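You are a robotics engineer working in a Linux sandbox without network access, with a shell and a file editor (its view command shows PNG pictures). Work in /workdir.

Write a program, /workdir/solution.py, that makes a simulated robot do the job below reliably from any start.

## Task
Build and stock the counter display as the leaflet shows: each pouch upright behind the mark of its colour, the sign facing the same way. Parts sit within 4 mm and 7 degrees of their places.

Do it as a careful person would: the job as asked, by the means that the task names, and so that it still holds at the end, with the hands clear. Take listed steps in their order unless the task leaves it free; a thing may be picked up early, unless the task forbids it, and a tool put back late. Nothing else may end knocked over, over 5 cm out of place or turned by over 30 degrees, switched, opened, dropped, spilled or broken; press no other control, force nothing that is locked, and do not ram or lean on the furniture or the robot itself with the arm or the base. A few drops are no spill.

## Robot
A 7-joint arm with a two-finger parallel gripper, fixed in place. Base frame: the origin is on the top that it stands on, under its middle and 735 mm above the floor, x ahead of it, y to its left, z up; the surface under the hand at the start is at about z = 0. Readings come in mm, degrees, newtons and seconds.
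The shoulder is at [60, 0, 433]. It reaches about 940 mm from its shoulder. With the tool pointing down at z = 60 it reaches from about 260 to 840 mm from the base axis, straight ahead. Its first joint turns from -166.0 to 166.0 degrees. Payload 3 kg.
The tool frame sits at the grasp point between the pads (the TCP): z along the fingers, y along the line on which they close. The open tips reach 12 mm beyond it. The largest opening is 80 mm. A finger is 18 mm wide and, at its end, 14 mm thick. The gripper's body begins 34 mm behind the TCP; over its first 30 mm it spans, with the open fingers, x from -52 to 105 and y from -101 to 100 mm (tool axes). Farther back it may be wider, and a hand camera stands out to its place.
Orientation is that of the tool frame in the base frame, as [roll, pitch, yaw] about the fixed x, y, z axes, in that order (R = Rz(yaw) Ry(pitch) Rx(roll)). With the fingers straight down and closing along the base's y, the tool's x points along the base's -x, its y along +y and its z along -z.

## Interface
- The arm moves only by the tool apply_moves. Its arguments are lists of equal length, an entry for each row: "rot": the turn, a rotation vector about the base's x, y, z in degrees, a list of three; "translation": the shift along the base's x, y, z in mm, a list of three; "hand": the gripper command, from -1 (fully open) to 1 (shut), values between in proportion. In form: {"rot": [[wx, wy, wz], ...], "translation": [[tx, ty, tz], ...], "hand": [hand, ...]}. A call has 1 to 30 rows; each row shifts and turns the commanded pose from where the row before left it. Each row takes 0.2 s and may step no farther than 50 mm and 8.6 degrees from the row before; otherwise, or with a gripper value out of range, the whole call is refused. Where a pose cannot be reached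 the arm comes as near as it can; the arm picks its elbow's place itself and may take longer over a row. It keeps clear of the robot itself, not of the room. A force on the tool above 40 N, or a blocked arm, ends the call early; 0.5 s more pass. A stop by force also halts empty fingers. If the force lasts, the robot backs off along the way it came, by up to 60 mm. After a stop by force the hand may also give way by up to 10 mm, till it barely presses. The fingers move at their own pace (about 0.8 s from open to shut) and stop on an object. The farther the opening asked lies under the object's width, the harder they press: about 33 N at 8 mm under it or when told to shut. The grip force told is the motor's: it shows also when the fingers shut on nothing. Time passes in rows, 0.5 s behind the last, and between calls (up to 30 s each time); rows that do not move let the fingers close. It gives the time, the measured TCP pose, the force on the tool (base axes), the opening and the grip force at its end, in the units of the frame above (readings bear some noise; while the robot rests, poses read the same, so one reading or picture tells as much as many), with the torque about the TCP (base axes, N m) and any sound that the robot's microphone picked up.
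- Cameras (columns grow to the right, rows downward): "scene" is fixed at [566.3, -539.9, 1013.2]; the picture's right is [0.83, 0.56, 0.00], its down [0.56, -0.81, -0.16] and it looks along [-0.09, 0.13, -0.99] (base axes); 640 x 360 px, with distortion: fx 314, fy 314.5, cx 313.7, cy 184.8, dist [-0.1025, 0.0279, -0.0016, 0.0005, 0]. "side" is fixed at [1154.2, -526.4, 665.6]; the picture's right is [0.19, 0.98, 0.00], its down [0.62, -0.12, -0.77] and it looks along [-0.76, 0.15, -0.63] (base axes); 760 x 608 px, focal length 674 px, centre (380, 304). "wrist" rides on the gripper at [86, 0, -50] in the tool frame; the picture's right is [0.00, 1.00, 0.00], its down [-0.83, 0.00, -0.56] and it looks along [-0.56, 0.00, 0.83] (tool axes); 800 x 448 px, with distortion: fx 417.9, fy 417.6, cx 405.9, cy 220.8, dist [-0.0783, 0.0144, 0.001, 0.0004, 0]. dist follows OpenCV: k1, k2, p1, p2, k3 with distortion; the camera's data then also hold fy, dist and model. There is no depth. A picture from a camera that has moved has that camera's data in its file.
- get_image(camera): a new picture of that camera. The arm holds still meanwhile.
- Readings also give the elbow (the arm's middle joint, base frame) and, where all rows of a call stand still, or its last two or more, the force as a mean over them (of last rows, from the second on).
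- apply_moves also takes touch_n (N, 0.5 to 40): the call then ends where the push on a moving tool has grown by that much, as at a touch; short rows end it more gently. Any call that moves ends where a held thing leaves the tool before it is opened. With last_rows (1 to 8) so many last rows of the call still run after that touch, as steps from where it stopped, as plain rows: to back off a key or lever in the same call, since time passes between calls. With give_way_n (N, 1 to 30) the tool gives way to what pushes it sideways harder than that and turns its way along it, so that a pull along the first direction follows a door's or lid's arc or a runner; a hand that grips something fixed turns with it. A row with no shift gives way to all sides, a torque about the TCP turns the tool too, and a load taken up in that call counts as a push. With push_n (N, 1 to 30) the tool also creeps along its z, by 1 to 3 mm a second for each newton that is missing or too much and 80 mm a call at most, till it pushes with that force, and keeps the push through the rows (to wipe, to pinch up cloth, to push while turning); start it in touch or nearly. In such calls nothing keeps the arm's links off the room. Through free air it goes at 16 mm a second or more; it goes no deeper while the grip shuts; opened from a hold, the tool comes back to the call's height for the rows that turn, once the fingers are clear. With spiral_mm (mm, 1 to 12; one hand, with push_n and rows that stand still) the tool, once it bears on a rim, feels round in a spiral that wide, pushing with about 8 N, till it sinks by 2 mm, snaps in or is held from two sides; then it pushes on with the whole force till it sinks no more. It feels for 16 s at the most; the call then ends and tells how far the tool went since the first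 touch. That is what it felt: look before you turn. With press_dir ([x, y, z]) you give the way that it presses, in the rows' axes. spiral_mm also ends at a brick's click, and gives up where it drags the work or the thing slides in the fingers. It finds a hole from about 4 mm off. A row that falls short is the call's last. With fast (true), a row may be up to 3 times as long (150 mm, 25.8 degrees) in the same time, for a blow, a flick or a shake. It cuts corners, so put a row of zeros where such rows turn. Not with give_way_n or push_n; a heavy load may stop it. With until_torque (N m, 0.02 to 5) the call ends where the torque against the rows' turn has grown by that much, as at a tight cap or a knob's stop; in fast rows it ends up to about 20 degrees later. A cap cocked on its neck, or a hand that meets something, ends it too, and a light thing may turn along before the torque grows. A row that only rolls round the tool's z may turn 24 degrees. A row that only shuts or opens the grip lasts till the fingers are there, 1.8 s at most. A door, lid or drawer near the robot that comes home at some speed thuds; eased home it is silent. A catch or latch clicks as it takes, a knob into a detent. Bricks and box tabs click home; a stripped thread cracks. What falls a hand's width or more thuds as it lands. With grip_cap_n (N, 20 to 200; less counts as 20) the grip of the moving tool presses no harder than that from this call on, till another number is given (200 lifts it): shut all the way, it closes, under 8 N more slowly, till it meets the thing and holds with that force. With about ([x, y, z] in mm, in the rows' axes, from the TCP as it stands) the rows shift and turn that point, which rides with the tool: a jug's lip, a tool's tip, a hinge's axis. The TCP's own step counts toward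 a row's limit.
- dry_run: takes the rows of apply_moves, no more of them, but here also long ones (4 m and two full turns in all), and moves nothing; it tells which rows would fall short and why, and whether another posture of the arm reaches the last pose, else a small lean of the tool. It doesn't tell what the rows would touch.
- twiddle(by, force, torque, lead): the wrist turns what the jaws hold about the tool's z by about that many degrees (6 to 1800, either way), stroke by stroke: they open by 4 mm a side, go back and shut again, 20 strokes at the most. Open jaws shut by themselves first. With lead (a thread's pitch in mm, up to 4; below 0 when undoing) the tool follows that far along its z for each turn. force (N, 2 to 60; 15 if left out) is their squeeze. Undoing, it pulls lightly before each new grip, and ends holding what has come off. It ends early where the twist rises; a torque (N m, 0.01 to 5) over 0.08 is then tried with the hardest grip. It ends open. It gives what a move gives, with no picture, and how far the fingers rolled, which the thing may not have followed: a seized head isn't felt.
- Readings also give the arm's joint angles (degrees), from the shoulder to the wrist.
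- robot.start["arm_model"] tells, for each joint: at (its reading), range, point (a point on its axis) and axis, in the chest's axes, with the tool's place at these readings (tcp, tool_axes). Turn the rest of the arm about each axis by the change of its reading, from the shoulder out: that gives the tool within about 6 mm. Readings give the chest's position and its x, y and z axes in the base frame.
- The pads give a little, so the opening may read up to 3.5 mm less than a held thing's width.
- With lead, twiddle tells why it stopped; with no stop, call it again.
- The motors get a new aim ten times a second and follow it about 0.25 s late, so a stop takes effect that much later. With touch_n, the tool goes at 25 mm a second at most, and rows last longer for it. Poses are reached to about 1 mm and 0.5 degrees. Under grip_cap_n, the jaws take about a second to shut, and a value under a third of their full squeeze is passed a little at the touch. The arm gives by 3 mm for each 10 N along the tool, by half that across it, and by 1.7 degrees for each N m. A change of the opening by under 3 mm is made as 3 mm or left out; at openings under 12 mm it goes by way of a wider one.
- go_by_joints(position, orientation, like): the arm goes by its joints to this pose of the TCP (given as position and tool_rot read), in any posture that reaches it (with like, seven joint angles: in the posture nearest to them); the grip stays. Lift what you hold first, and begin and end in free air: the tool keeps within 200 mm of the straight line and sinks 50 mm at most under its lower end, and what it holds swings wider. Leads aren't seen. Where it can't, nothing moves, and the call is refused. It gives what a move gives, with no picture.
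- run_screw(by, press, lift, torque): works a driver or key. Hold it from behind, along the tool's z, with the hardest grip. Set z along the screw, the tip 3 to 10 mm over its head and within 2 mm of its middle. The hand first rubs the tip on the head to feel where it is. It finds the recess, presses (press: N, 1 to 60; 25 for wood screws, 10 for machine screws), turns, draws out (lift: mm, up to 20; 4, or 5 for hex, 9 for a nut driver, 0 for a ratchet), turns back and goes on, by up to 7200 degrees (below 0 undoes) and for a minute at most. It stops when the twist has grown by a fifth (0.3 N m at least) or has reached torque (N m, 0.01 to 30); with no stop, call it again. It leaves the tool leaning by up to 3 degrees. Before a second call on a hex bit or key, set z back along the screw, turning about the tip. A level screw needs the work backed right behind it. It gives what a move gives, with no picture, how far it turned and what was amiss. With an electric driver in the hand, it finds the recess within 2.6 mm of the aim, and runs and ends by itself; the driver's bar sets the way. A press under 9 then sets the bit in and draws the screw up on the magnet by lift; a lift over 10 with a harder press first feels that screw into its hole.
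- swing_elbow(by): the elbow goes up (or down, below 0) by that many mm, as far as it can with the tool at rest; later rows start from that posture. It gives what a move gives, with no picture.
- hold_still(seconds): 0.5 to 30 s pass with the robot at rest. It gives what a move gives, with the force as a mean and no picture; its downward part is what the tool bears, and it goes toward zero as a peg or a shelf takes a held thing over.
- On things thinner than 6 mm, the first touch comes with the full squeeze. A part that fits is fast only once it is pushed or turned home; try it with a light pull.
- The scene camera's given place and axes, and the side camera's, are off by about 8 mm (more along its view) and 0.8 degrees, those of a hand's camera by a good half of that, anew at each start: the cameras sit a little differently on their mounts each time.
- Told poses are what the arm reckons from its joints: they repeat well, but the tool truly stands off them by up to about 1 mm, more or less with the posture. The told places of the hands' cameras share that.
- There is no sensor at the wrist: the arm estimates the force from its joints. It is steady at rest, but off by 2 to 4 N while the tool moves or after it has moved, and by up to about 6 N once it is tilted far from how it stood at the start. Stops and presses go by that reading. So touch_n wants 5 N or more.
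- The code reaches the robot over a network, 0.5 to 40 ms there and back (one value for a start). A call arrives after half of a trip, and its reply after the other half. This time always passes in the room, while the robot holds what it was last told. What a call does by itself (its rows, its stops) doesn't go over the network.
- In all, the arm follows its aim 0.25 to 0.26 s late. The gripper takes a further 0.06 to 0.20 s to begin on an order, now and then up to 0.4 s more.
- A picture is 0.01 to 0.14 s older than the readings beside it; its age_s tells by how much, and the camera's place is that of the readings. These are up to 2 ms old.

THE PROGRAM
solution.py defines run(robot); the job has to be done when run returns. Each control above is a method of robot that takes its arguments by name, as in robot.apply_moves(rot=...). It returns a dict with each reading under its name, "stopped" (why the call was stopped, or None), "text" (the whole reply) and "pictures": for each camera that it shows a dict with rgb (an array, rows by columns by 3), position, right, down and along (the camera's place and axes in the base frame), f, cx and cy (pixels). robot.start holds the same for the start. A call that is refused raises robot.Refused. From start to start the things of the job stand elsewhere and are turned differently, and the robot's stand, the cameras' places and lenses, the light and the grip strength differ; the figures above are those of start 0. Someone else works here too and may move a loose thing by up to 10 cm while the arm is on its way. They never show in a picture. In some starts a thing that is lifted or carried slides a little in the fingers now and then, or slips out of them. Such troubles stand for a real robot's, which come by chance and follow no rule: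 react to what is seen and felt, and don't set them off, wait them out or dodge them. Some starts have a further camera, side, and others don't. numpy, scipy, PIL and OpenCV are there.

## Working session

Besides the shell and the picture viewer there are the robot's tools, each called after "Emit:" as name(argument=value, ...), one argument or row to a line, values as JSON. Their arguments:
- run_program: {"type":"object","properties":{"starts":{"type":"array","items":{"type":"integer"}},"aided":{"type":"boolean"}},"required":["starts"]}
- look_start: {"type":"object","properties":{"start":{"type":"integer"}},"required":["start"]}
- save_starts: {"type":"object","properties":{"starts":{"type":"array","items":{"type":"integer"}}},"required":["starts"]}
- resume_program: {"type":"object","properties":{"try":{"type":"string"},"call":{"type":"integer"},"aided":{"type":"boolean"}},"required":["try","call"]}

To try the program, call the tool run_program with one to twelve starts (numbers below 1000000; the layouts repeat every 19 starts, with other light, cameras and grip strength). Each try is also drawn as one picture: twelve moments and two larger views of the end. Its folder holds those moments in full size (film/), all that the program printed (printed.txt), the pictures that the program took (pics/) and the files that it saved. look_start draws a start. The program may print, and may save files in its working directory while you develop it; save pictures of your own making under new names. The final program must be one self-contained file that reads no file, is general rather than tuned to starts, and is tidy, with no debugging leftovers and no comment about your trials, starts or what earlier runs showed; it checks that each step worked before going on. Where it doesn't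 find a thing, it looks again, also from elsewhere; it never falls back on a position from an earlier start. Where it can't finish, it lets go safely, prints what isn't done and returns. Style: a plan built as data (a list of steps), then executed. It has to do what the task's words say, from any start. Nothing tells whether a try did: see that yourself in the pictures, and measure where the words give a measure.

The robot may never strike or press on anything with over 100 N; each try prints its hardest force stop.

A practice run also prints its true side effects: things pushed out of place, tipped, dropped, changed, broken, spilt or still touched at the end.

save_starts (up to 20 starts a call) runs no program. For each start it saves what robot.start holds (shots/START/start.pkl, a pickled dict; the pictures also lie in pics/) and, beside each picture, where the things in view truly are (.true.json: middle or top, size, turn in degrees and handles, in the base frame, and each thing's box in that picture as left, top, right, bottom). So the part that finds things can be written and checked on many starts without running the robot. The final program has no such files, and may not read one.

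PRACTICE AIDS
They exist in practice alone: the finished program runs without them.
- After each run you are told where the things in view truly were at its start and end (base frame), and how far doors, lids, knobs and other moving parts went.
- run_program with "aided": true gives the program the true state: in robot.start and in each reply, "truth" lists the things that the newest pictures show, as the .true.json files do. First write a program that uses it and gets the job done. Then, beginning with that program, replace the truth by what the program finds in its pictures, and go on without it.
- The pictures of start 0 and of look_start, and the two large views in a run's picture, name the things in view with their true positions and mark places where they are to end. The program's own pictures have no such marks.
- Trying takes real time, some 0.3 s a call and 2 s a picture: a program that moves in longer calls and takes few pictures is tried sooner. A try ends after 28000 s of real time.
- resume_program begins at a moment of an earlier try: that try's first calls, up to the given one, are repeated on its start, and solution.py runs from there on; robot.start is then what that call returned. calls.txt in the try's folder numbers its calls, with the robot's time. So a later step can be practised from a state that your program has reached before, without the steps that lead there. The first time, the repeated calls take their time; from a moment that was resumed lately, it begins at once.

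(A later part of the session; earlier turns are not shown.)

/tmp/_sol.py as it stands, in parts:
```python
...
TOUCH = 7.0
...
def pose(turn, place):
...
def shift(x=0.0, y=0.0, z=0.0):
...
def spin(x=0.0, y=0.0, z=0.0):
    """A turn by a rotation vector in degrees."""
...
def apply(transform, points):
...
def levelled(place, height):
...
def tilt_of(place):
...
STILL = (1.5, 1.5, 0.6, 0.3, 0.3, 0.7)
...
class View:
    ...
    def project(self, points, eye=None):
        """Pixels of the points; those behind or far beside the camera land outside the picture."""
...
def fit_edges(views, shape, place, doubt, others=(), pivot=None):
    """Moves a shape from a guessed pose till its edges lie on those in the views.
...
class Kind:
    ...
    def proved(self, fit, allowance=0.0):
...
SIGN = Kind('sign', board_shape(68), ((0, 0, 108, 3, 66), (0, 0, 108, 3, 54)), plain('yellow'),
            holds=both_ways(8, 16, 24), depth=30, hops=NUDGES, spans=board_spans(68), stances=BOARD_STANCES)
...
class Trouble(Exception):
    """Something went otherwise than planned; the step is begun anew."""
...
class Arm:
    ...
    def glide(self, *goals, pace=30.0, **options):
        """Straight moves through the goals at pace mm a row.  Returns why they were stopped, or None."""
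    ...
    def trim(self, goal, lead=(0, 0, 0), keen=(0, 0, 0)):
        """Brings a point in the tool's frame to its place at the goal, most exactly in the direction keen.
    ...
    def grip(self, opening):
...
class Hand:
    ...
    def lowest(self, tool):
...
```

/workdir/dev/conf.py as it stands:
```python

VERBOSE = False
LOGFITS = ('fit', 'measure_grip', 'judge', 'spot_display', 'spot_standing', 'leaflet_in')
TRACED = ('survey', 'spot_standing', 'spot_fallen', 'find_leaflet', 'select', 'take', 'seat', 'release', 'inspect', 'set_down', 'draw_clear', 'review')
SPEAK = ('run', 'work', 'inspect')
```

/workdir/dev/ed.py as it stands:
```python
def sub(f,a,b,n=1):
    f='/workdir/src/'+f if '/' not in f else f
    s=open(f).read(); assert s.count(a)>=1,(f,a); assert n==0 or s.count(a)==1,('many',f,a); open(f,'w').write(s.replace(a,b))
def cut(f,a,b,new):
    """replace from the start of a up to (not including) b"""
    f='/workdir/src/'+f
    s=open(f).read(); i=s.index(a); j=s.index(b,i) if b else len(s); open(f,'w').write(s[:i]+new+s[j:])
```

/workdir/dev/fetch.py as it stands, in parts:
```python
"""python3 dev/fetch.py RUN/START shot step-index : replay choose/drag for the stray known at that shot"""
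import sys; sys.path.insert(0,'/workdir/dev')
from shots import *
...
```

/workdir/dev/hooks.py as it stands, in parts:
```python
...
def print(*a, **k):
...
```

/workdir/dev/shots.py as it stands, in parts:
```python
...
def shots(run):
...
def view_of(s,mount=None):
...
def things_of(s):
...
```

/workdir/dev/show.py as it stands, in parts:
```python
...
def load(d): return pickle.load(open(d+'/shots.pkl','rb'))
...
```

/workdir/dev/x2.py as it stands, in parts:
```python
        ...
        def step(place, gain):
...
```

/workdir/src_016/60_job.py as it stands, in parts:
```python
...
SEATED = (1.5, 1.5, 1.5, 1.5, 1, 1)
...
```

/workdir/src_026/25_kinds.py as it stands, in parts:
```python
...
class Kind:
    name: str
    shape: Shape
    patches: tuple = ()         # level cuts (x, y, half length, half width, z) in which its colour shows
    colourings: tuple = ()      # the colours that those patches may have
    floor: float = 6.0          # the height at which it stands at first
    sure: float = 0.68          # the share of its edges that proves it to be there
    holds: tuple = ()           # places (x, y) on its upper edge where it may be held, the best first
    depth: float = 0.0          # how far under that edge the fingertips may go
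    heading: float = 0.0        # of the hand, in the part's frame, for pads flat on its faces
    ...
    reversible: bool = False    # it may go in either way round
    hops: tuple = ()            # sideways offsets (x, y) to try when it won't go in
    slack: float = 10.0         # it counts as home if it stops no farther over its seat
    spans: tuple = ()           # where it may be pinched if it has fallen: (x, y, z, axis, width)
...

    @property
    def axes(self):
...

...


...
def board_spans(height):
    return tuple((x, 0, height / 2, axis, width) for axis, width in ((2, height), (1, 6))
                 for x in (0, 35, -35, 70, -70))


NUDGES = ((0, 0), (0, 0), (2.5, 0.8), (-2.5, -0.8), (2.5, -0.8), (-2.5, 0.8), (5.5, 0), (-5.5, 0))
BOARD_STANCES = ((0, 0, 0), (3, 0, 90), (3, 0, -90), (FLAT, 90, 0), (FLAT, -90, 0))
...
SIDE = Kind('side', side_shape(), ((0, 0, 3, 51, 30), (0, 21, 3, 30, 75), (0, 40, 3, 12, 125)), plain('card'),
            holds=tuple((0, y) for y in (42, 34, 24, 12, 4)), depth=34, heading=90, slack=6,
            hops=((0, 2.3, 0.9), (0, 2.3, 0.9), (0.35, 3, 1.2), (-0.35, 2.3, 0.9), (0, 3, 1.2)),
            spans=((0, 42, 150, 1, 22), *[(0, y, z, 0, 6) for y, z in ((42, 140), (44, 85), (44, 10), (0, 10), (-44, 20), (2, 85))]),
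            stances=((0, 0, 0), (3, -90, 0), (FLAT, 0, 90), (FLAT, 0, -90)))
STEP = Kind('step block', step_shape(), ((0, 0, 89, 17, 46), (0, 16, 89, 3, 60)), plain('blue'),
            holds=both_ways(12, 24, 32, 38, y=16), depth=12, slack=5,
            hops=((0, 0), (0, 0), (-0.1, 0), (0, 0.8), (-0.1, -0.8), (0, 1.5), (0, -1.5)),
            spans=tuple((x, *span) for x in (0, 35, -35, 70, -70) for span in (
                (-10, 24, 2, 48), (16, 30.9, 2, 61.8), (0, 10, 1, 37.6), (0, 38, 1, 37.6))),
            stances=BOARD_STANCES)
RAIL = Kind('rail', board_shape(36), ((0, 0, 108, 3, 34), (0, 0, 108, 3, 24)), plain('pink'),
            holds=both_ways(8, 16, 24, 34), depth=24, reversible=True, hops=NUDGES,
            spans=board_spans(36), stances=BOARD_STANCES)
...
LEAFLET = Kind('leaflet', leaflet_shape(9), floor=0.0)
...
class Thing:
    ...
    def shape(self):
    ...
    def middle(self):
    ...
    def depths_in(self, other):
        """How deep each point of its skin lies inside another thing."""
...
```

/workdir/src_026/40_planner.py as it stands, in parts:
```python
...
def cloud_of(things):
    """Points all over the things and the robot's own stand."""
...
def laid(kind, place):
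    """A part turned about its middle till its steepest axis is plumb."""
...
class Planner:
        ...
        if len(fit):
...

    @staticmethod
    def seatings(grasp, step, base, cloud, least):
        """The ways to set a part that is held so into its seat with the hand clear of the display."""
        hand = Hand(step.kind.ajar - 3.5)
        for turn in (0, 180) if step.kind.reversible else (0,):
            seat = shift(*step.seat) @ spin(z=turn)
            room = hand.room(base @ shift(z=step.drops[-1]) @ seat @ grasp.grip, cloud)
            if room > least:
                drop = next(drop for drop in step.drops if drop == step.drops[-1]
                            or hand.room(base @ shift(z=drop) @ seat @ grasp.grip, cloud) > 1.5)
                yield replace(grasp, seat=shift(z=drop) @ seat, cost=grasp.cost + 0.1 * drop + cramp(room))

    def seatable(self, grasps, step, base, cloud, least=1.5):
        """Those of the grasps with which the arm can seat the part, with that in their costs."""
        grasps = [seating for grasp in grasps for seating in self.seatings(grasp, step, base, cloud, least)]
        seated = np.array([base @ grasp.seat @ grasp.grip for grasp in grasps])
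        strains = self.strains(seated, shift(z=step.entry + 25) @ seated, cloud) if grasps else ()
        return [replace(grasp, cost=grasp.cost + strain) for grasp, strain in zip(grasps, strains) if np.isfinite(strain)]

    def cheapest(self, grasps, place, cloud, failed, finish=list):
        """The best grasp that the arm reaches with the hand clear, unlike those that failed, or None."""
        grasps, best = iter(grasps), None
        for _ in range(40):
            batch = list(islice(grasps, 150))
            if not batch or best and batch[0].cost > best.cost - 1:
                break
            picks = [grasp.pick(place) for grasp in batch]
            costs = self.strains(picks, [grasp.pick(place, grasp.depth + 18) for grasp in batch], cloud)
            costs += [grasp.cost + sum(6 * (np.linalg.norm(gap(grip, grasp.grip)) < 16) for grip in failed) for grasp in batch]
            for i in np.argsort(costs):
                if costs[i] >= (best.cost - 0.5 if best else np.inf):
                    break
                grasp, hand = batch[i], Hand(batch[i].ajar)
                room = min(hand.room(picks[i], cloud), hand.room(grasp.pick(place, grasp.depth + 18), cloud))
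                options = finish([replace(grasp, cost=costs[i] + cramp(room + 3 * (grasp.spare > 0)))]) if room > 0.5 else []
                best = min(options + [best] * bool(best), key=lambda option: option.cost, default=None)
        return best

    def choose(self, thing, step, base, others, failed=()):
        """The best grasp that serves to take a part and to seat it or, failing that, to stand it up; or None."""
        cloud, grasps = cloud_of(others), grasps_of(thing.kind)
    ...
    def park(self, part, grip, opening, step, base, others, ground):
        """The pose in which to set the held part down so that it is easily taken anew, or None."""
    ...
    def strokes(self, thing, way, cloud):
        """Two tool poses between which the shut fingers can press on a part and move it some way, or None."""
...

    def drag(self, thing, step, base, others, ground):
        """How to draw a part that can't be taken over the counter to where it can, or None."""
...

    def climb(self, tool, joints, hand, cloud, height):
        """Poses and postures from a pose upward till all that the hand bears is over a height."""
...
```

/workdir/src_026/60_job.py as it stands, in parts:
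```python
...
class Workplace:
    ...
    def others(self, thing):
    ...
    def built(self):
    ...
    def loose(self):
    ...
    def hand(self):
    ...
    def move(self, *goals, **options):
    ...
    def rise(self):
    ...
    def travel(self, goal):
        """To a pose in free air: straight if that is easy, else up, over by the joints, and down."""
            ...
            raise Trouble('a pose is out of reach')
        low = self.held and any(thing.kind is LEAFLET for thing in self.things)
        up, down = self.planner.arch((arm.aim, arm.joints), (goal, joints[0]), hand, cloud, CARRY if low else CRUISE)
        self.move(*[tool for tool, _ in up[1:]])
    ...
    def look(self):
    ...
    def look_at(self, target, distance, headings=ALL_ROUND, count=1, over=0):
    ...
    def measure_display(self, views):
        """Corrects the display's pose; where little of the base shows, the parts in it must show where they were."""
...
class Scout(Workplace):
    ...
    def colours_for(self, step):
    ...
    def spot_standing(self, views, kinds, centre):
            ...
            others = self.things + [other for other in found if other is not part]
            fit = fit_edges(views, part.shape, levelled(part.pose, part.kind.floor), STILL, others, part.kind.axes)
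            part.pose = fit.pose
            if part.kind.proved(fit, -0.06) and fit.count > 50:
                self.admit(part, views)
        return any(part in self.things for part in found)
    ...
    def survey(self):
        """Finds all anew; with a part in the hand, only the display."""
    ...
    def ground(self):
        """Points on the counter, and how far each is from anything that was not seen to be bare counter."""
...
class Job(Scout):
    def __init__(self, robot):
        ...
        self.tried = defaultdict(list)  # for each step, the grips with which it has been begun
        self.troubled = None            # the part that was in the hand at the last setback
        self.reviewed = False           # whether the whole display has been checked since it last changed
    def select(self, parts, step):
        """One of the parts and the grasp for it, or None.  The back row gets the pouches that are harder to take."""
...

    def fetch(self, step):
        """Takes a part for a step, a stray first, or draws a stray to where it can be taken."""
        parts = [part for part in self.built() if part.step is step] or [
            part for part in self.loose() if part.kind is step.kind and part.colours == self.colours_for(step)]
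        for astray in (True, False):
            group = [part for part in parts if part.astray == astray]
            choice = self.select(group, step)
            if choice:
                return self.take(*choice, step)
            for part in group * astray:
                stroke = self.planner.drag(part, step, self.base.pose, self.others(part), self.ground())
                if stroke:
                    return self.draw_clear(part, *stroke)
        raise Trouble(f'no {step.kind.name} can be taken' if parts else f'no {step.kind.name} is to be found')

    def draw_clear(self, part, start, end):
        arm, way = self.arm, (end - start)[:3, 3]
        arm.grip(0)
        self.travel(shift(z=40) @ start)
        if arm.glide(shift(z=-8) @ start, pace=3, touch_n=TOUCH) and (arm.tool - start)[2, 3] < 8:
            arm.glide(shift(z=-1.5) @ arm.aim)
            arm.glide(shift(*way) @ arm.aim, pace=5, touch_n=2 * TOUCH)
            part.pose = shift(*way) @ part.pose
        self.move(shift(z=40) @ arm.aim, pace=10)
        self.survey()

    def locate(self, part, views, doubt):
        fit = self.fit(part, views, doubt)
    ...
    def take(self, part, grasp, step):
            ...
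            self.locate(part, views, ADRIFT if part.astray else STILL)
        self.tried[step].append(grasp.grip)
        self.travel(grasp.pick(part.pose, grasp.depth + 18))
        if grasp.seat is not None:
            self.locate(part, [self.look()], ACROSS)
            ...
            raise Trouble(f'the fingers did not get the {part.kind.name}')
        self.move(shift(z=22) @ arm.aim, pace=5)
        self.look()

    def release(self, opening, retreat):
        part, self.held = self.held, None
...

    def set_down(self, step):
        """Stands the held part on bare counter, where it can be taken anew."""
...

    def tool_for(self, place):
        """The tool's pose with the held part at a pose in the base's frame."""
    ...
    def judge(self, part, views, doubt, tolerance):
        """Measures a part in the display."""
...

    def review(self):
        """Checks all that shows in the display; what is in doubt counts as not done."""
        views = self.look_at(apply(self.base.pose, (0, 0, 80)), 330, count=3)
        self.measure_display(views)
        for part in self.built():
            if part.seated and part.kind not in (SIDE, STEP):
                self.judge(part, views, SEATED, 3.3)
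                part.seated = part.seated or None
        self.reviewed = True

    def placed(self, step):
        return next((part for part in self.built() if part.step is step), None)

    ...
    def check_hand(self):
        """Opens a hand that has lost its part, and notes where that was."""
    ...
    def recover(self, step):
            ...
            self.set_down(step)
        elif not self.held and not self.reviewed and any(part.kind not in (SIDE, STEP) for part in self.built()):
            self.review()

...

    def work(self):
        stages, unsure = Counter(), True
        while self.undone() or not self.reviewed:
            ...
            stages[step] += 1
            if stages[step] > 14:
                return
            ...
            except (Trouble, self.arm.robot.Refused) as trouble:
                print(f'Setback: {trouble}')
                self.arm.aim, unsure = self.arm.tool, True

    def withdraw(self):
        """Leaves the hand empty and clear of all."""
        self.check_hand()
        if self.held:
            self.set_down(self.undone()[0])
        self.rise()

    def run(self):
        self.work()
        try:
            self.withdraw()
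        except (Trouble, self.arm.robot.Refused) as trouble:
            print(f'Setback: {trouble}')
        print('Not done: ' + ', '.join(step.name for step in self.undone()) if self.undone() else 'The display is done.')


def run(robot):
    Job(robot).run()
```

```bash
cd /workdir; cat > /tmp/e.py <<'E'
import sys; sys.path.insert(0,'/workdir/dev')
from ed import *
sub('25_kinds.py',"""    hops: tuple = ()            # sideways offsets (x, y) to try when it won't go in
""","""    hops: tuple = ()            # offsets (x, y) for each try at putting it in; a side's also hold its splay
""")
sub('25_kinds.py',"for x in (0, 35, -35, 70, -70))\n\n\nNUDGES","for x in (0, 35, -35, 70, -70, 104, -104))\n\n\nNUDGES")
sub('25_kinds.py',"""            spans=((0, 42, 150, 1, 22), *[(0, y, z, 0, 6) for y, z in ((42, 140), (44, 85), (44, 10), (0, 10), (-44, 20), (2, 85))]),
""","""            spans=((0, 42, 150, 1, 22), (0, -46, 28, 2, 56),
                   *[(0, y, z, 0, 6) for y, z in ((42, 140), (44, 85), (44, 10), (0, 10), (-44, 20), (2, 85))]),
""")
cut('40_planner.py',"    def drag(self","    def climb(self",'''    @staticmethod
    def slides(thing, others, ground):
        """The shifts over the counter that run a part against nothing, a tray's rim included."""
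        points, free = ground
        cells, counter = cKDTree(points), ConvexHull(points[free > 0, :2]).equations
        skin = apply(thing.pose, thing.shape.skin)
        foot = skin[skin[:, 2] < 8] * (1, 1, 0)

        def hindrance(way):
            moved = replace(thing, pose=shift(*way) @ thing.pose)
            return np.array([max(moved.depths_in(other).max() for other in others),
                             (free[cells.query(foot + way)[1]] == 0).sum(),
                             (counter @ (*moved.middle[:2], 1)).max()])

        limits = np.maximum(hindrance(np.zeros(3)) + (1.5, 0.04 * len(foot), 0), (-2, 0, -35))
        along = thing.pose[:3, thing.shape.half.argmax()]
        for angle in np.arange(0, 360, 15) + math.degrees(math.atan2(along[1], along[0])):
            for length in range(10, 241, 10):
                way = apply(spin(z=angle), (length, 0, 0))
                if (hindrance(way) > limits).any():
                    break
                if length % 30 == 0:
                    yield way

    def drag(self, thing, step, base, others, ground):
        """A stroke that draws a part to where it can be taken or, failing that, to more room; or None."""
        cloud = cloud_of(others)
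        tall = cKDTree(cloud[cloud[:, 2] > 30])
        flat = laid(thing.kind, thing.pose)
        flat = shift(z=-apply(flat, thing.shape.hull)[:, 2].min()) @ flat
        holds = apply(flat, np.array(thing.kind.spans)[:, :3]) + (0, 0, 50)

        def worth(way):
            return tall.query(holds + way)[0].clip(max=130).mean() - 0.08 * np.linalg.norm(way)

        tried, fallback = [], None
        for way in sorted(self.slides(thing, others, ground), key=worth, reverse=True):
            if len(tried) < 12 and all(math.dist(way, other) > 45 for other in tried):
                tried.append(way)
                stroke = self.strokes(thing, way, cloud)
                if stroke and self.choose(replace(thing, pose=shift(*way) @ flat), step, base, others):
                    return stroke
                fallback = fallback or stroke
        return fallback

''')
sub('60_job.py',"""        low = self.held and any(thing.kind is LEAFLET for thing in self.things)
""","""        low = self.held and self.grasp.seat is not None and any(thing.kind is LEAFLET for thing in self.things)
""")
cut('60_job.py',"    def fetch(self","    def locate(self",'''    def fetch(self, step):
        """Takes a part for a step, a stray first.  A stray that gives no hold is drawn elsewhere."""
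        parts = [part for part in self.built() if part.step is step] or [
            part for part in self.loose() if part.kind is step.kind and part.colours == self.colours_for(step)]
        for astray in (True, False):
            group = [part for part in parts if part.astray == astray]
            choice = self.select(group, step)
            for part in group if astray and (not choice or self.misses > 1) else ():
                stroke = self.planner.drag(part, step, self.base.pose, self.others(part), self.ground())
                if stroke:
                    return self.draw_clear(part, *stroke)
            if choice:
                return self.take(*choice, step)
        raise Trouble(f'no {step.kind.name} can be taken' if parts else f'no {step.kind.name} is to be found')

    def draw_clear(self, part, start, end):
        arm, self.misses = self.arm, 0
        arm.grip(0)
        self.travel(shift(z=40) @ start)
        if arm.glide(shift(z=-8) @ start, pace=3, touch_n=TOUCH) and (arm.tool - start)[2, 3] < 8:
            arm.glide(shift(z=-1.5) @ arm.aim)
            arm.glide(shift(*(end - start)[:3, 3]) @ arm.aim, pace=5, touch_n=2 * TOUCH)
            part.pose = shift(*(arm.tool - start)[:2, 3]) @ part.pose
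        self.move(shift(z=40) @ arm.aim, pace=10)
        self.survey()

''')
sub('60_job.py',"""        self.tried[step].append(grasp.grip)
""","""        self.tried[step].append(grasp.grip)
        self.misses += 1
""")
sub('60_job.py',"""        self.move(shift(z=22) @ arm.aim, pace=5)
        self.look()
""","""        self.move(shift(z=22) @ arm.aim, pace=5)
        self.look()
        self.misses = 0
""")
sub('60_job.py',"""        self.troubled = None   ""","""        self.misses = 0                 # how often in a row a part was not got
        self.troubled = None   """)
cut('60_job.py',"    def set_down(self","    def tool_for(self",'''    def lower(self, floor, slack):
        """Lowers the held part till it bears, which is to be with the tool at about some height, and lets it go."""
        arm, part, touched = self.arm, self.held, np.inf
        for _ in range(4):
            stopped = arm.glide(shift(z=floor - 16 - arm.tool[2, 3]) @ arm.aim, pace=1.5, touch_n=TOUCH)
            if stopped and (arm.tool[2, 3] < floor + slack or arm.tool[2, 3] > touched - 2):
                break
            touched = arm.tool[2, 3] if stopped else np.inf
        else:
            raise Trouble(f'the {part.kind.name} finds no footing')
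        part.pose, part.astray = arm.tool @ inv(self.grip), True
        self.move(shift(z=1.5) @ arm.aim)
        if tilt_of(part.pose) < 12:
            part.pose = levelled(part.pose, 0)
        self.release(self.grasp.ajar, arm.aim @ shift(z=-50))

    def set_down(self, step):
        """Stands the held part on bare counter, where it can be taken anew."""
        self.rise()
        self.look()
        place = self.planner.park(self.held, self.grip, self.grasp.ajar, step, self.base.pose, self.things, self.ground())
        if place is None:
            raise Trouble(f'there is no room to set the {self.held.kind.name} down')
        self.travel(shift(z=35) @ place @ self.grip)
        self.look()
        self.move(shift(z=10) @ place @ self.grip, pace=8)
        self.arm.trim(shift(z=10) @ place @ self.grip)
        self.lower((place @ self.grip)[2, 3], 3.5)

''')
cut('60_job.py',"    def review(self","    def placed(self",'''    def review(self):
        """Checks the display, all but what the rails have shut in; what is in doubt counts as not done."""
        views = self.look_at(apply(self.base.pose, (0, 0, 80)), 330, count=3)
        self.measure_display(views)
        shut_in = (SIDE, STEP) if any(part.kind is RAIL for part in self.built()) else ()
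        for part in self.built():
            if part.seated and part.kind not in shut_in:
                self.judge(part, views, SEATED, 3.3)
                part.seated = part.seated or None
        self.reviewed = True

''')
sub('60_job.py',"""        elif not self.held and not self.reviewed and any(part.kind not in (SIDE, STEP) for part in self.built()):
""","""        if self.built() and not self.held and not self.reviewed:
""")
sub('60_job.py',"if stages[step] > 14:","if stages[step] > 22:")
E
python3 /tmp/e.py; python3 dev/fetch.py 022/18 91 1;  python3 dev/fetch.py 021/0 136 12; python3 dev/shots.py 021/6 1 1 0 | grep -n -E "draw|fetch" | head
```

```text
stray [ 226.34 -181.28   13.38] 90.01111353905924 [[-0.0, -0.99, 0.13], [-0.0, 0.13, 0.99], [-1.0, 0.0, -0.0]]
choose (np.float64(7.330743135913442), False) 1003 7.1 s
drag (array([ 248.92, -191.69,   27.96]), array([ 27.7 , -11.53,   0.  ])) 8.2 s
stray [ 371.06 -270.55    9.29] 92.39560940285808 [[0.19, 0.05, 0.98], [0.98, 0.02, -0.19], [-0.03, 1.0, -0.04]]
choose None 1396 19.4 s
drag (array([ 377.38, -238.14,   23.8 ]), array([ 5.74, 29.45,  0.  ])) 6.0 s
19:18 69 wrist ['fetch', 'take', '<lambda>'] None
20:19 75 wrist ['fetch', 'take', '<lambda>'] side
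28:27 121 wrist ['fetch', 'take', '<lambda>'] None
29:28 127 wrist ['fetch', 'take', '<lambda>'] side
100:99 422 wrist ['fetch', 'take', '<lambda>'] side
105:104 453 wrist ['fetch', 'take', '<lambda>'] None
106:105 459 wrist ['fetch', 'take', '<lambda>'] side
159:158 1013 wrist ['fetch', 'take', '<lambda>'] None
160:159 1019 wrist ['fetch', 'take', '<lambda>'] side
168:167 1062 wrist ['fetch', 'take', '<lambda>'] None
```

```bash
cd /workdir; cat dev/stray.py; python3 - <<'E'
import json
T=json.load(open('/workdir/shots/0/pics/000_scene.true.json'))['things']
for t in T: print({k:v for k,v in t.items() if k not in('box',)})
E
```

```text
"""python3 dev/stray.py RUN kind colour v v v : find_astray on logged views"""
import sys; sys.path.insert(0,'/workdir/dev')
from shots import *
S=shots(sys.argv[1]); k=BYNAME[sys.argv[2]]; c=sys.argv[3]; n=list(map(int,sys.argv[4:]))
V=[view_of(S[i]) for i in n]; T=[t for t in things_of(S[n[-1]]) if not (t.kind is k and tilt_of(t.pose)>20)]
tr={tuple(t['centre']):t for i in n for t in S[i]['truth'] if KINDS.get(t['name']) is k and (k is not POUCH or COL[t['name']][0]==c)}
A=sum(np.eye(3)-np.outer(v.eye[:3,2],v.eye[:3,2]) for v in V); b=sum((np.eye(3)-np.outer(v.eye[:3,2],v.eye[:3,2]))@v.eye[:3,3] for v in V)
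f=find_astray(V,k,c,np.linalg.solve(A,b),T)
print([(t['centre'],t['tilt']) for t in tr.values()], f and (apply(f.pose,k.shape.middle),tilt_of(f.pose),f.support,f.count))
cv2.imwrite('/tmp/v.png',tile([draw(v,[(k.shape,f.pose)] if f else [],None,1,T) for v in V],2))
{'name': 'display base', 'centre': [481.0, -293.0, 12.0], 'size': [236.0, 132.0, 24.0], 'yaw': 82.0, 'tilt': 0, 'foot_top_z': [0.0, 24.0]}
{'name': 'display side', 'centre': [153.0, -216.0, 90.0], 'size': [6.0, 106.0, 168.0], 'yaw': 4.0, 'tilt': 0, 'foot_top_z': [6.0, 174.0]}
{'name': 'display side', 'centre': [242.0, -211.0, 90.0], 'size': [6.0, 106.0, 168.0], 'yaw': 4.0, 'tilt': 0, 'foot_top_z': [6.0, 174.0]}
{'name': 'blue step block', 'centre': [730.0, -412.0, 37.0], 'size': [181.0, 38.0, 62.0], 'yaw': -3.0, 'tilt': 0, 'foot_top_z': [6.0, 68.0]}
{'name': 'pink rail', 'centre': [216.0, -426.0, 24.0], 'size': [220.0, 6.0, 36.0], 'yaw': 4.0, 'tilt': 0, 'foot_top_z': [6.0, 42.0]}
{'name': 'pink rail', 'centre': [214.0, -386.0, 24.0], 'size': [220.0, 6.0, 36.0], 'yaw': 4.0, 'tilt': 0, 'foot_top_z': [6.0, 42.0]}
{'name': 'pink rail', 'centre': [211.0, -346.0, 24.0], 'size': [220.0, 6.0, 36.0], 'yaw': 4.0, 'tilt': 0, 'foot_top_z': [6.0, 42.0]}
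{'name': 'yellow sign board', 'centre': [209.0, -306.0, 40.0], 'size': [220.0, 6.0, 68.0], 'yaw': 4.0, 'tilt': 0, 'foot_top_z': [6.0, 74.0]}
{'name': 'chilli pouch', 'centre': [653.0, -344.0, 52.0], 'size': [55.0, 21.0, 92.0], 'yaw': -3.0, 'tilt': 0, 'foot_top_z': [6.0, 98.0]}
{'name': 'lime pouch', 'centre': [733.0, -349.0, 52.0], 'size': [55.0, 21.0, 92.0], 'yaw': -3.0, 'tilt': 0, 'foot_top_z': [6.0, 98.0]}
{'name': 'cheese pouch', 'centre': [813.0, -353.0, 52.0], 'size': [55.0, 21.0, 92.0], 'yaw': -3.0, 'tilt': 0, 'foot_top_z': [6.0, 98.0]}
{'name': 'cheese pouch', 'centre': [657.0, -265.0, 52.0], 'size': [55.0, 21.0, 92.0], 'yaw': -3.0, 'tilt': 0, 'foot_top_z': [6.0, 98.0]}
{'name': 'chilli pouch', 'centre': [737.0, -269.0, 52.0], 'size': [55.0, 21.0, 92.0], 'yaw': -3.0, 'tilt': 0, 'foot_top_z': [6.0, 98.0]}
{'name': 'lime pouch', 'centre': [817.0, -273.0, 52.0], 'size': [55.0, 21.0, 92.0], 'yaw': -3.0, 'tilt': 0, 'foot_top_z': [6.0, 98.0]}
{'name': 'display parts tray', 'centre': [208.0, -301.0, 13.0], 'size': [250.0, 310.0, 26.0], 'yaw': 4.0, 'tilt': 0, 'foot_top_z': [0.0, 26.0]}
```

```bash
cd /workdir; cat > /tmp/t.py <<'E'
import sys; sys.path.insert(0,'/workdir/dev')
from shots import *
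def test(run,idx=None):
    S=shots(run)
    groups=[];i=0
    while i<len(S):
        if 'scan' in S[i]['stack'] and S[i]['cam']=='wrist':
            j=i
            while j<len(S) and 'scan' in S[j]['stack'] and S[j]['cam']=='wrist': j+=1
            groups.append((i,j)); i=j
        else: i+=1
    for i,j in groups if idx is None else [g for g in groups if idx[0]<=g[0]<=idx[1]]:
        if j>=len(S): continue
        T=things_of(S[j]); out=[]
        for t in T:
            if t.kind in (RAIL,SIGN) and not t.step and tilt_of(t.pose)<5:
                V=sorted([view_of(S[k],S[j]['mount']) for k in range(max(i,j-6),j)],key=lambda v:np.linalg.norm(v.project(t.middle[None])[0]-(400,224)))[:3]
                O=[o for o in T if o is not t]; L=levelled(t.pose,6)
                f=[fit_edges(V,t.shape,p,STILL,O,t.kind.axes) for p in (L,L@shift(z=2*t.shape.middle[2])@spin(x=180))]
                out.append('%s %.2f/%.2f'%(t.kind.name[0],f[0].support,f[1].support))
        print(run,i,j,out)
        if idx is None: break
for r in ('016/0','016/1','016/2','016/3','016/5','016/15','020/8','020/17'): test(r)
test('021/6',(168,260))
E
python3 /tmp/t.py
```

```text
020/8 1 8 []
020/17 1 8 []
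021/6 169 181 ['s 0.87/0.76', 'r 0.93/0.87', 'r 0.93/0.86']
021/6 184 196 ['r 0.93/0.86', 'r 0.90/0.83', 'r 0.76/0.81', 's 0.95/0.87']
021/6 198 210 ['s 0.90/0.83', 'r 0.92/0.87', 'r 0.84/0.86', 'r 0.78/0.82']
021/6 212 224 ['s 0.93/0.83', 'r 0.93/0.87', 'r 0.90/0.87', 'r 0.63/0.65']
021/6 226 238 ['s 0.79/0.70', 'r 0.73/0.68', 'r 0.68/0.78']
021/6 257 269 ['r 0.94/0.88', 'r 0.82/0.78']
```

```bash
cd /workdir; cat > /tmp/e.py <<'E'
import sys; sys.path.insert(0,'/workdir/dev')
from ed import *
sub('60_job.py',"""            fit = fit_edges(views, part.shape, levelled(part.pose, part.kind.floor), STILL, others, part.kind.axes)
            part.pose = fit.pose
            if part.kind.proved(fit, -0.06) and fit.count > 50:
""","""            level = levelled(part.pose, part.kind.floor)
            fit, upended = (fit_edges(views, part.shape, place, STILL, others, part.kind.axes)
                            for place in (level, level @ shift(z=2 * part.shape.middle[2]) @ spin(x=180)))
            part.pose = fit.pose
            if part.kind.proved(fit, -0.06) and fit.count > 50 and fit.support > upended.support - 0.02:
""")
cut('60_job.py',"    def withdraw(self","def run(robot)",'''    def withdraw(self):
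        """Leaves the hand empty and clear of all.  A part that can't be set down is lowered where it is."""
        for let_go in (lambda: self.set_down(self.undone()[0]), self.sink, None):
            try:
                self.check_hand()
                if self.held and let_go:
                    let_go()
                self.rise()
                return
            except (Trouble, self.arm.robot.Refused) as trouble:
                self.note_setback(trouble)

    def run(self):
        self.work()
        self.withdraw()
        undone = ', '.join(step.name for step in self.undone())
        print(f'Not done: {undone}' if undone else 'The display is done.')


''')
sub('60_job.py',"""                print(f'Setback: {trouble}')
                self.arm.aim, unsure = self.arm.tool, True
""","""                self.note_setback(trouble)
                unsure = True
""")
sub('60_job.py',"""    def work(self):
""","""    def note_setback(self, trouble):
        print(f'Setback: {trouble}')
        self.arm.aim = self.arm.tool

    def work(self):
""")
sub('60_job.py',"""    def tool_for(self""","""    def sink(self):
        self.lower(self.arm.tool[2, 3] - self.hand().lowest(self.arm.tool), 3.5)

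    def tool_for(self""")
sub('60_job.py',"    def lower(self, floor, slack):","    def lower(self, floor):")
sub('60_job.py',"floor + slack or","floor + 3.5 or")
sub('60_job.py',"[2, 3], 3.5)\n\n    def sink","[2, 3])\n\n    def sink")
sub('60_job.py',"self.hand().lowest(self.arm.tool), 3.5)","self.hand().lowest(self.arm.tool))")
E
python3 /tmp/e.py; sed -i "s/^SPEAK = .*/SPEAK = ('run', 'note_setback', 'inspect')/" dev/conf.py; dev/build.sh
```

```text
2196 solution.py
```

Emit:
run_program(
  starts=[7,8,15,17,18,26],
  aided=true,
)

```text
start 7: the program ran to its end; ended at 2986 s after 1536 calls; force stops 1, the hardest at 40 N; side effects: none; picture: runs/027_start7/film.png
truly, at the start (base frame, mm): display base middle [432.0, -337.0, 12.0], turned -110.0 degrees; display side middle [69.0, -267.0, 90.0], turned 7.0 degrees; display side middle [158.0, -255.0, 90.0], turned 7.0 degrees; blue step block middle [716.0, -491.0, 37.0], turned 1.0 degrees; pink rail middle [146.0, -472.0, 24.0], turned 7.0 degrees; pink rail middle [141.0, -432.0, 24.0], turned 7.0 degrees; pink rail middle [136.0, -393.0, 24.0], turned 7.0 degrees; yellow sign board middle [131.0, -353.0, 40.0], turned 7.0 degrees; chilli pouch middle [635.0, -430.0, 52.0], turned 1.0 degrees; lime pouch middle [715.0, -428.0, 52.0], turned 1.0 degrees; cheese pouch middle [795.0, -427.0, 52.0], turned 1.0 degrees; cheese pouch middle [633.0, -350.0, 52.0], turned 1.0 degrees; chilli pouch middle [713.0, -348.0, 52.0], turned 1.0 degrees; lime pouch middle [793.0, -347.0, 52.0], turned 1.0 degrees; counter display leaflet middle [444.0, -53.0, 133.0], turned 2.0 degrees; pouch tray middle [714.0, -383.0, 13.0], turned 1.0 degrees
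truly, at the end (base frame, mm): display base middle [433.0, -337.0, 12.0], turned -110.0 degrees; display side middle [400.0, -426.0, 94.0], turned -110.0 degrees; display side middle [464.0, -247.0, 94.0], turned -110.0 degrees; blue step block middle [440.0, -340.0, 47.0], turned -110.0 degrees; pink rail middle [395.0, -323.0, 48.0], turned 70.0 degrees; pink rail middle [455.0, -344.0, 123.0], turned 70.0 degrees; pink rail middle [425.0, -333.0, 88.0], turned 70.0 degrees; yellow sign board middle [469.0, -351.0, 176.0], turned -110.0 degrees; chilli pouch middle [419.0, -394.0, 110.0], turned 70.0 degrees; lime pouch middle [429.0, -272.0, 70.0], turned 70.0 degrees; cheese pouch middle [440.0, -338.0, 110.0], turned 70.0 degrees; cheese pouch middle [409.0, -327.0, 70.0], turned 70.0 degrees; chilli pouch middle [390.0, -383.0, 70.0], turned 70.0 degrees; lime pouch middle [459.0, -283.0, 110.0], turned 70.0 degrees; counter display leaflet middle [444.0, -53.0, 133.0], turned 2.0 degrees; pouch tray middle [714.0, -383.0, 13.0], turned 1.0 degrees
Setback: a move was stopped: stopped in row 5: the held thing left the tool; the commanded pose is now the measured one
    moved v52 call 241 pink rail [152.0, -523.0, 3.0] yaw 9.0 tilt 90 from [146.0, -472.0, 24.0] yaw 7.0
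Setback: the fingers met something at the rail
Setback: the fingers met something at the rail
Setback: the fingers met something at the rail
Setback: the fingers met something at the rail
    moved v148 call 633 pink rail [199.0, -558.0, 3.0] yaw 7.0 tilt 90 from [152.0, -523.0, 3.0] yaw 9.0
Setback: the rail is not where it was
Setback: the rail has turned in the hand
Setback: the rail cannot be seated as it is held
Setback: a swing was stopped: the held thing left the tool; the commanded pose is now the measured one
Setback: the back middle pouch does not sit as it should
The display is done.
   base [ 431.1 -338.3] -110.3 marks ('green', 'yellow', 'red')
END calls 1536 pics 341 time 2986.0 cpu 669

start 8: the program ran to its end; ended at 2950 s after 1649 calls; force stops 0; side effects: cd sign on the floor; picture: runs/027_start8/film.png
truly, at the start (base frame, mm): display base middle [435.0, -295.0, 12.0], turned 0.0 degrees; display side middle [111.0, -221.0, 90.0], turned -1.0 degrees; display side middle [201.0, -222.0, 90.0], turned -1.0 degrees; blue step block middle [703.0, -400.0, 37.0], turned -2.0 degrees; pink rail middle [158.0, -434.0, 24.0], turned -1.0 degrees; pink rail middle [158.0, -394.0, 24.0], turned -1.0 degrees; pink rail middle [159.0, -354.0, 24.0], turned -1.0 degrees; yellow sign board middle [159.0, -314.0, 40.0], turned -1.0 degrees; chilli pouch middle [625.0, -334.0, 52.0], turned -2.0 degrees; lime pouch middle [705.0, -337.0, 52.0], turned -2.0 degrees; cheese pouch middle [785.0, -339.0, 52.0], turned -2.0 degrees; cheese pouch middle [628.0, -254.0, 52.0], turned -2.0 degrees; chilli pouch middle [708.0, -257.0, 52.0], turned -2.0 degrees; lime pouch middle [800.0, -259.0, 52.0], turned -1.0 degrees; counter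 display leaflet middle [454.0, 12.0, 133.0], turned 13.0 degrees; pouch tray middle [706.0, -292.0, 13.0], turned -2.0 degrees
truly, at the end (base frame, mm): display base middle [435.0, -294.0, 12.0], turned 0.0 degrees; display side middle [530.0, -293.0, 94.0], turned 0.0 degrees; display side middle [340.0, -294.0, 94.0], turned 0.0 degrees; blue step block middle [435.0, -286.0, 47.0], turned 0.0 degrees; pink rail middle [436.0, -333.0, 48.0], turned -180.0 degrees; pink rail middle [436.0, -301.0, 88.0], turned 0.0 degrees; pink rail middle [435.0, -269.0, 123.0], turned 0.0 degrees; yellow sign board middle [250.0, -980.0, -732.0], turned 14.0 degrees; chilli pouch middle [494.0, -319.0, 70.0], turned 0.0 degrees; lime pouch middle [376.0, -320.0, 70.0], turned 0.0 degrees; cheese pouch middle [435.0, -320.0, 70.0], turned 0.0 degrees; cheese pouch middle [435.0, -287.0, 110.0], turned 0.0 degrees; chilli pouch middle [494.0, -287.0, 110.0], turned 0.0 degrees; lime pouch middle [377.0, -287.0, 110.0], turned 0.0 degrees; counter display leaflet middle [454.0, 12.0, 133.0], turned 13.0 degrees; display parts tray middle [160.0, -310.0, 13.0], turned -1.0 degrees
Setback: a move was stopped: stopped in row 6: the held thing left the tool; the commanded pose is now the measured one
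    moved v132 call 701 yellow sign board [165.0, -364.0, 21.0] yaw -4.0 tilt 90 from [159.0, -314.0, 40.0] yaw -1.0
    moved v149 call 780 yellow sign board [-84.0, -272.0, 110.0] yaw -141.0 tilt 90 from [159.0, -314.0, 40.0] yaw -1.0
Setback: a swing was stopped: the held thing left the tool; the commanded pose is now the measured one
Setback: the back right pouch does not sit as it should
Setback: the fingers met something at the sign
Setback: the fingers met something at the sign
Setback: the sign will not go in
Setback: the sign will not go in
Setback: a swing was stopped: the held thing left the tool; the commanded pose is now the measured one
Setback: no sign is to be found
Setback: no sign is to be found
Setback: no sign is to be found
Not done: sign
   base [ 435.8 -295.2] 0.2 marks ('green', 'yellow', 'red')
END calls 1649 pics 386 time 2950.1 cpu 642

start 15: the program ran to its end; ended at 1690 s after 998 calls; force stops 0; side effects: none; picture: runs/027_start15/film.png
truly, at the start (base frame, mm): display base middle [541.0, -2.0, 12.0], turned -103.0 degrees; display side middle [687.0, -329.0, 90.0], turned 132.0 degrees; display side middle [627.0, -262.0, 90.0], turned 132.0 degrees; blue step block middle [370.0, 259.0, 37.0], turned 132.0 degrees; pink rail middle [812.0, -150.0, 24.0], turned 132.0 degrees; pink rail middle [782.0, -176.0, 24.0], turned 132.0 degrees; pink rail middle [752.0, -203.0, 24.0], turned 132.0 degrees; yellow sign board middle [723.0, -230.0, 40.0], turned 132.0 degrees; chilli pouch middle [377.0, 158.0, 52.0], turned 132.0 degrees; lime pouch middle [323.0, 217.0, 52.0], turned 132.0 degrees; cheese pouch middle [270.0, 277.0, 52.0], turned 132.0 degrees; cheese pouch middle [317.0, 104.0, 52.0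], turned 132.0 degrees; chilli pouch middle [264.0, 164.0, 52.0], turned 132.0 degrees; lime pouch middle [210.0, 223.0, 52.0], turned 132.0 degrees; counter display leaflet middle [292.0, -238.0, 133.0], turned 139.0 degrees; display parts tray middle [719.0, -233.0, 13.0], turned 132.0 degrees
truly, at the end (base frame, mm): display base middle [541.0, -2.0, 12.0], turned -103.0 degrees; display side middle [519.0, -94.0, 94.0], turned -103.0 degrees; display side middle [562.0, 91.0, 94.0], turned -103.0 degrees; blue step block middle [549.0, -5.0, 47.0], turned -103.0 degrees; pink rail middle [502.0, 7.0, 48.0], turned -103.0 degrees; pink rail middle [533.0, 1.0, 88.0], turned 77.0 degrees; pink rail middle [565.0, -7.0, 123.0], turned 77.0 degrees; yellow sign board middle [580.0, -12.0, 176.0], turned -103.0 degrees; chilli pouch middle [504.0, -56.0, 70.0], turned -104.0 degrees; lime pouch middle [532.0, 61.0, 70.0], turned 76.0 degrees; cheese pouch middle [519.0, 6.0, 70.0], turned 77.0 degrees; cheese pouch middle [551.0, -4.0, 110.0], turned -104.0 degrees; chilli pouch middle [536.0, -58.0, 110.0], turned 76.0 degrees; lime pouch middle [564.0, 55.0, 110.0], turned 76.0 degrees; counter display leaflet middle [292.0, -238.0, 133.0], turned 139.0 degrees; pouch tray middle [290.0, 187.0, 13.0], turned 132.0 degrees
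Setback: the back middle pouch does not sit as it should
Setback: the pouch is not where it was
Setback: a move was stopped: the arm fell short
Setback: the back right pouch does not sit as it should
Setback: no pouch can be taken
Setback: no pouch can be taken
Setback: no pouch can be taken
Setback: no pouch can be taken
Setback: no pouch can be taken
Setback: no pouch can be taken
Setback: no pouch can be taken
Setback: no pouch can be taken
Setback: no pouch can be taken
Setback: no pouch can be taken
Not done: back right pouch
   base [541.6  -0.9] -103.5 marks ('green', 'yellow', 'red')
END calls 998 pics 212 time 1689.6 cpu 314

start 17: the program ran to its end; ended at 1204 s after 760 calls; force stops 0; side effects: none; picture: runs/027_start17/film.png
truly, at the start (base frame, mm): display base middle [362.0, -393.0, 12.0], turned 95.0 degrees; display side middle [259.0, -723.0, 90.0], turned 92.0 degrees; display side middle [257.0, -633.0, 90.0], turned 92.0 degrees; blue step block middle [450.0, -80.0, 37.0], turned 73.0 degrees; pink rail middle [471.0, -667.0, 24.0], turned 92.0 degrees; pink rail middle [431.0, -668.0, 24.0], turned 92.0 degrees; pink rail middle [391.0, -669.0, 24.0], turned 92.0 degrees; yellow sign board middle [351.0, -670.0, 40.0], turned 92.0 degrees; chilli pouch middle [367.0, -139.0, 52.0], turned 73.0 degrees; lime pouch middle [390.0, -62.0, 52.0], turned 73.0 degrees; cheese pouch middle [413.0, 14.0, 52.0], turned 73.0 degrees; cheese pouch middle [290.0, -115.0, 52.0], turned 73.0 degrees; chilli pouch middle [313.0, -39.0, 52.0], turned 73.0 degrees; lime pouch middle [337.0, 38.0, 52.0], turned 73.0 degrees; pouch tray middle [347.0, -49.0, 13.0], turned 73.0 degrees
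truly, at the end (base frame, mm): display base middle [361.0, -393.0, 12.0], turned 95.0 degrees; display side middle [370.0, -488.0, 94.0], turned 95.0 degrees; display side middle [353.0, -299.0, 94.0], turned 95.0 degrees; blue step block middle [352.0, -394.0, 47.0], turned 95.0 degrees; pink rail middle [401.0, -391.0, 48.0], turned -85.0 degrees; pink rail middle [369.0, -393.0, 88.0], turned 95.0 degrees; pink rail middle [337.0, -396.0, 123.0], turned 95.0 degrees; yellow sign board middle [322.0, -398.0, 176.0], turned 95.0 degrees; chilli pouch middle [380.0, -333.0, 70.0], turned -85.0 degrees; lime pouch middle [389.0, -452.0, 70.0], turned -85.0 degrees; cheese pouch middle [384.0, -392.0, 70.0], turned -85.0 degrees; cheese pouch middle [351.0, -395.0, 110.0], turned 95.0 degrees; chilli pouch middle [346.0, -336.0, 110.0], turned -85.0 degrees; lime pouch middle [356.0, -452.0, 110.0], turned 95.0 degrees; counter display leaflet middle [55.0, -367.0, 133.0], turned 88.0 degrees; pouch tray middle [347.0, -49.0, 13.0], turned 73.0 degrees
    moved v35 call 172 display side [353.0, -299.0, 94.0] yaw 95.0 tilt 0 from [370.0, -488.0, 94.0] yaw 95.0
    held lime pouch v117 off [ 0.95  0.64 -3.9 ] tilt 0 o=1.1
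Setback: the front right pouch does not sit as it should
The display is done.
   base [ 359.6 -393.8] 95.0 marks ('green', 'yellow', 'red')
END calls 760 pics 152 time 1203.6 cpu 155

start 18: the program ran to its end; ended at 1294 s after 760 calls; force stops 0; side effects: none; picture: runs/027_start18/film.png
truly, at the start (base frame, mm): display base middle [379.0, -338.0, 12.0], turned 74.0 degrees; display side middle [45.0, -264.0, 90.0], turned 4.0 degrees; display side middle [134.0, -258.0, 90.0], turned 4.0 degrees; blue step block middle [717.0, -494.0, 37.0], turned 6.0 degrees; pink rail middle [110.0, -473.0, 24.0], turned 4.0 degrees; pink rail middle [107.0, -433.0, 24.0], turned 4.0 degrees; pink rail middle [104.0, -393.0, 24.0], turned 4.0 degrees; yellow sign board middle [101.0, -353.0, 40.0], turned 4.0 degrees; chilli pouch middle [631.0, -439.0, 52.0], turned 6.0 degrees; lime pouch middle [711.0, -431.0, 52.0], turned 6.0 degrees; cheese pouch middle [790.0, -423.0, 52.0], turned 6.0 degrees; cheese pouch middle [623.0, -359.0, 52.0], turned 6.0 degrees; chilli pouch middle [703.0, -351.0, 52.0], turned 6.0 degrees; lime pouch middle [783.0, -344.0, 52.0], turned 6.0 degrees; counter display leaflet middle [510.0, -56.0, 133.0], turned -4.0 degrees; display parts tray middle [101.0, -348.0, 13.0], turned 4.0 degrees
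truly, at the end (base frame, mm): display base middle [378.0, -338.0, 12.0], turned 74.0 degrees; display side middle [405.0, -247.0, 94.0], turned 74.0 degrees; display side middle [351.0, -429.0, 94.0], turned 74.0 degrees; blue step block middle [370.0, -337.0, 47.0], turned 74.0 degrees; pink rail middle [416.0, -350.0, 48.0], turned 73.0 degrees; pink rail middle [354.0, -332.0, 123.0], turned 74.0 degrees; pink rail middle [386.0, -339.0, 88.0], turned -107.0 degrees; yellow sign board middle [339.0, -327.0, 176.0], turned 73.0 degrees; chilli pouch middle [420.0, -287.0, 70.0], turned -107.0 degrees; lime pouch middle [387.0, -400.0, 70.0], turned -107.0 degrees; cheese pouch middle [371.0, -335.0, 110.0], turned 73.0 degrees; cheese pouch middle [403.0, -343.0, 70.0], turned -107.0 degrees; chilli pouch middle [389.0, -278.0, 110.0], turned -107.0 degrees; lime pouch middle [354.0, -394.0, 110.0], turned 73.0 degrees; counter display leaflet middle [510.0, -56.0, 133.0], turned -4.0 degrees; pouch tray middle [706.0, -386.0, 13.0], turned 6.0 degrees
    held cheese pouch v87 off [-1.5   0.11 -5.4 ] tilt 3 o=1.1
    held cheese pouch v88 off [-0.93 -0.19 -5.62] tilt 3 o=1.1
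Setback: the back middle pouch does not sit as it should
The display is done.
   base [ 379.1 -337.8] 72.8 marks ('green', 'yellow', 'red')
END calls 760 pics 159 time 1293.7 cpu 219

start 26: the program ran to its end; ended at 1251 s after 740 calls; force stops 0; side effects: none; picture: runs/027_start26/film.png
truly, at the start (base frame, mm): display base middle [432.0, -337.0, 12.0], turned -110.0 degrees; display side middle [69.0, -267.0, 90.0], turned 7.0 degrees; display side middle [158.0, -255.0, 90.0], turned 7.0 degrees; blue step block middle [716.0, -491.0, 37.0], turned 1.0 degrees; pink rail middle [146.0, -472.0, 24.0], turned 7.0 degrees; pink rail middle [141.0, -432.0, 24.0], turned 7.0 degrees; pink rail middle [136.0, -393.0, 24.0], turned 7.0 degrees; yellow sign board middle [131.0, -353.0, 40.0], turned 7.0 degrees; chilli pouch middle [635.0, -430.0, 52.0], turned 1.0 degrees; lime pouch middle [715.0, -428.0, 52.0], turned 1.0 degrees; cheese pouch middle [795.0, -427.0, 52.0], turned 1.0 degrees; cheese pouch middle [633.0, -350.0, 52.0], turned 1.0 degrees; chilli pouch middle [713.0, -348.0, 52.0], turned 1.0 degrees; lime pouch middle [793.0, -347.0, 52.0], turned 1.0 degrees; counter display leaflet middle [444.0, -53.0, 133.0], turned 2.0 degrees; pouch tray middle [714.0, -383.0, 13.0], turned 1.0 degrees
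truly, at the end (base frame, mm): display base middle [433.0, -337.0, 12.0], turned -110.0 degrees; display side middle [400.0, -426.0, 94.0], turned -110.0 degrees; display side middle [465.0, -247.0, 94.0], turned -110.0 degrees; blue step block middle [440.0, -341.0, 47.0], turned -110.0 degrees; pink rail middle [396.0, -323.0, 48.0], turned 70.0 degrees; pink rail middle [425.0, -334.0, 88.0], turned -110.0 degrees; pink rail middle [455.0, -345.0, 123.0], turned 70.0 degrees; yellow sign board middle [470.0, -351.0, 176.0], turned -110.0 degrees; chilli pouch middle [420.0, -395.0, 110.0], turned 70.0 degrees; lime pouch middle [430.0, -275.0, 70.0], turned -110.0 degrees; cheese pouch middle [440.0, -342.0, 110.0], turned -111.0 degrees; cheese pouch middle [410.0, -330.0, 70.0], turned -110.0 degrees; chilli pouch middle [390.0, -385.0, 70.0], turned 70.0 degrees; lime pouch middle [460.0, -284.0, 110.0], turned 70.0 degrees; counter display leaflet middle [444.0, -53.0, 133.0], turned 2.0 degrees; pouch tray middle [714.0, -383.0, 13.0], turned 1.0 degrees
Setback: the back middle pouch does not sit as it should
    held cheese pouch v119 off [ 0.42 -0.09 -6.2 ] tilt 0 o=0.8
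    moved v120 call 575 cheese pouch [410.0, -330.0, 70.0] yaw -110.0 tilt 0 from [439.0, -342.0, 110.0] yaw 70.0
The display is done.
   base [ 432.5 -337.8] -110.1 marks ('green', 'yellow', 'red')
END calls 740 pics 155 time 1250.6 cpu 173
```

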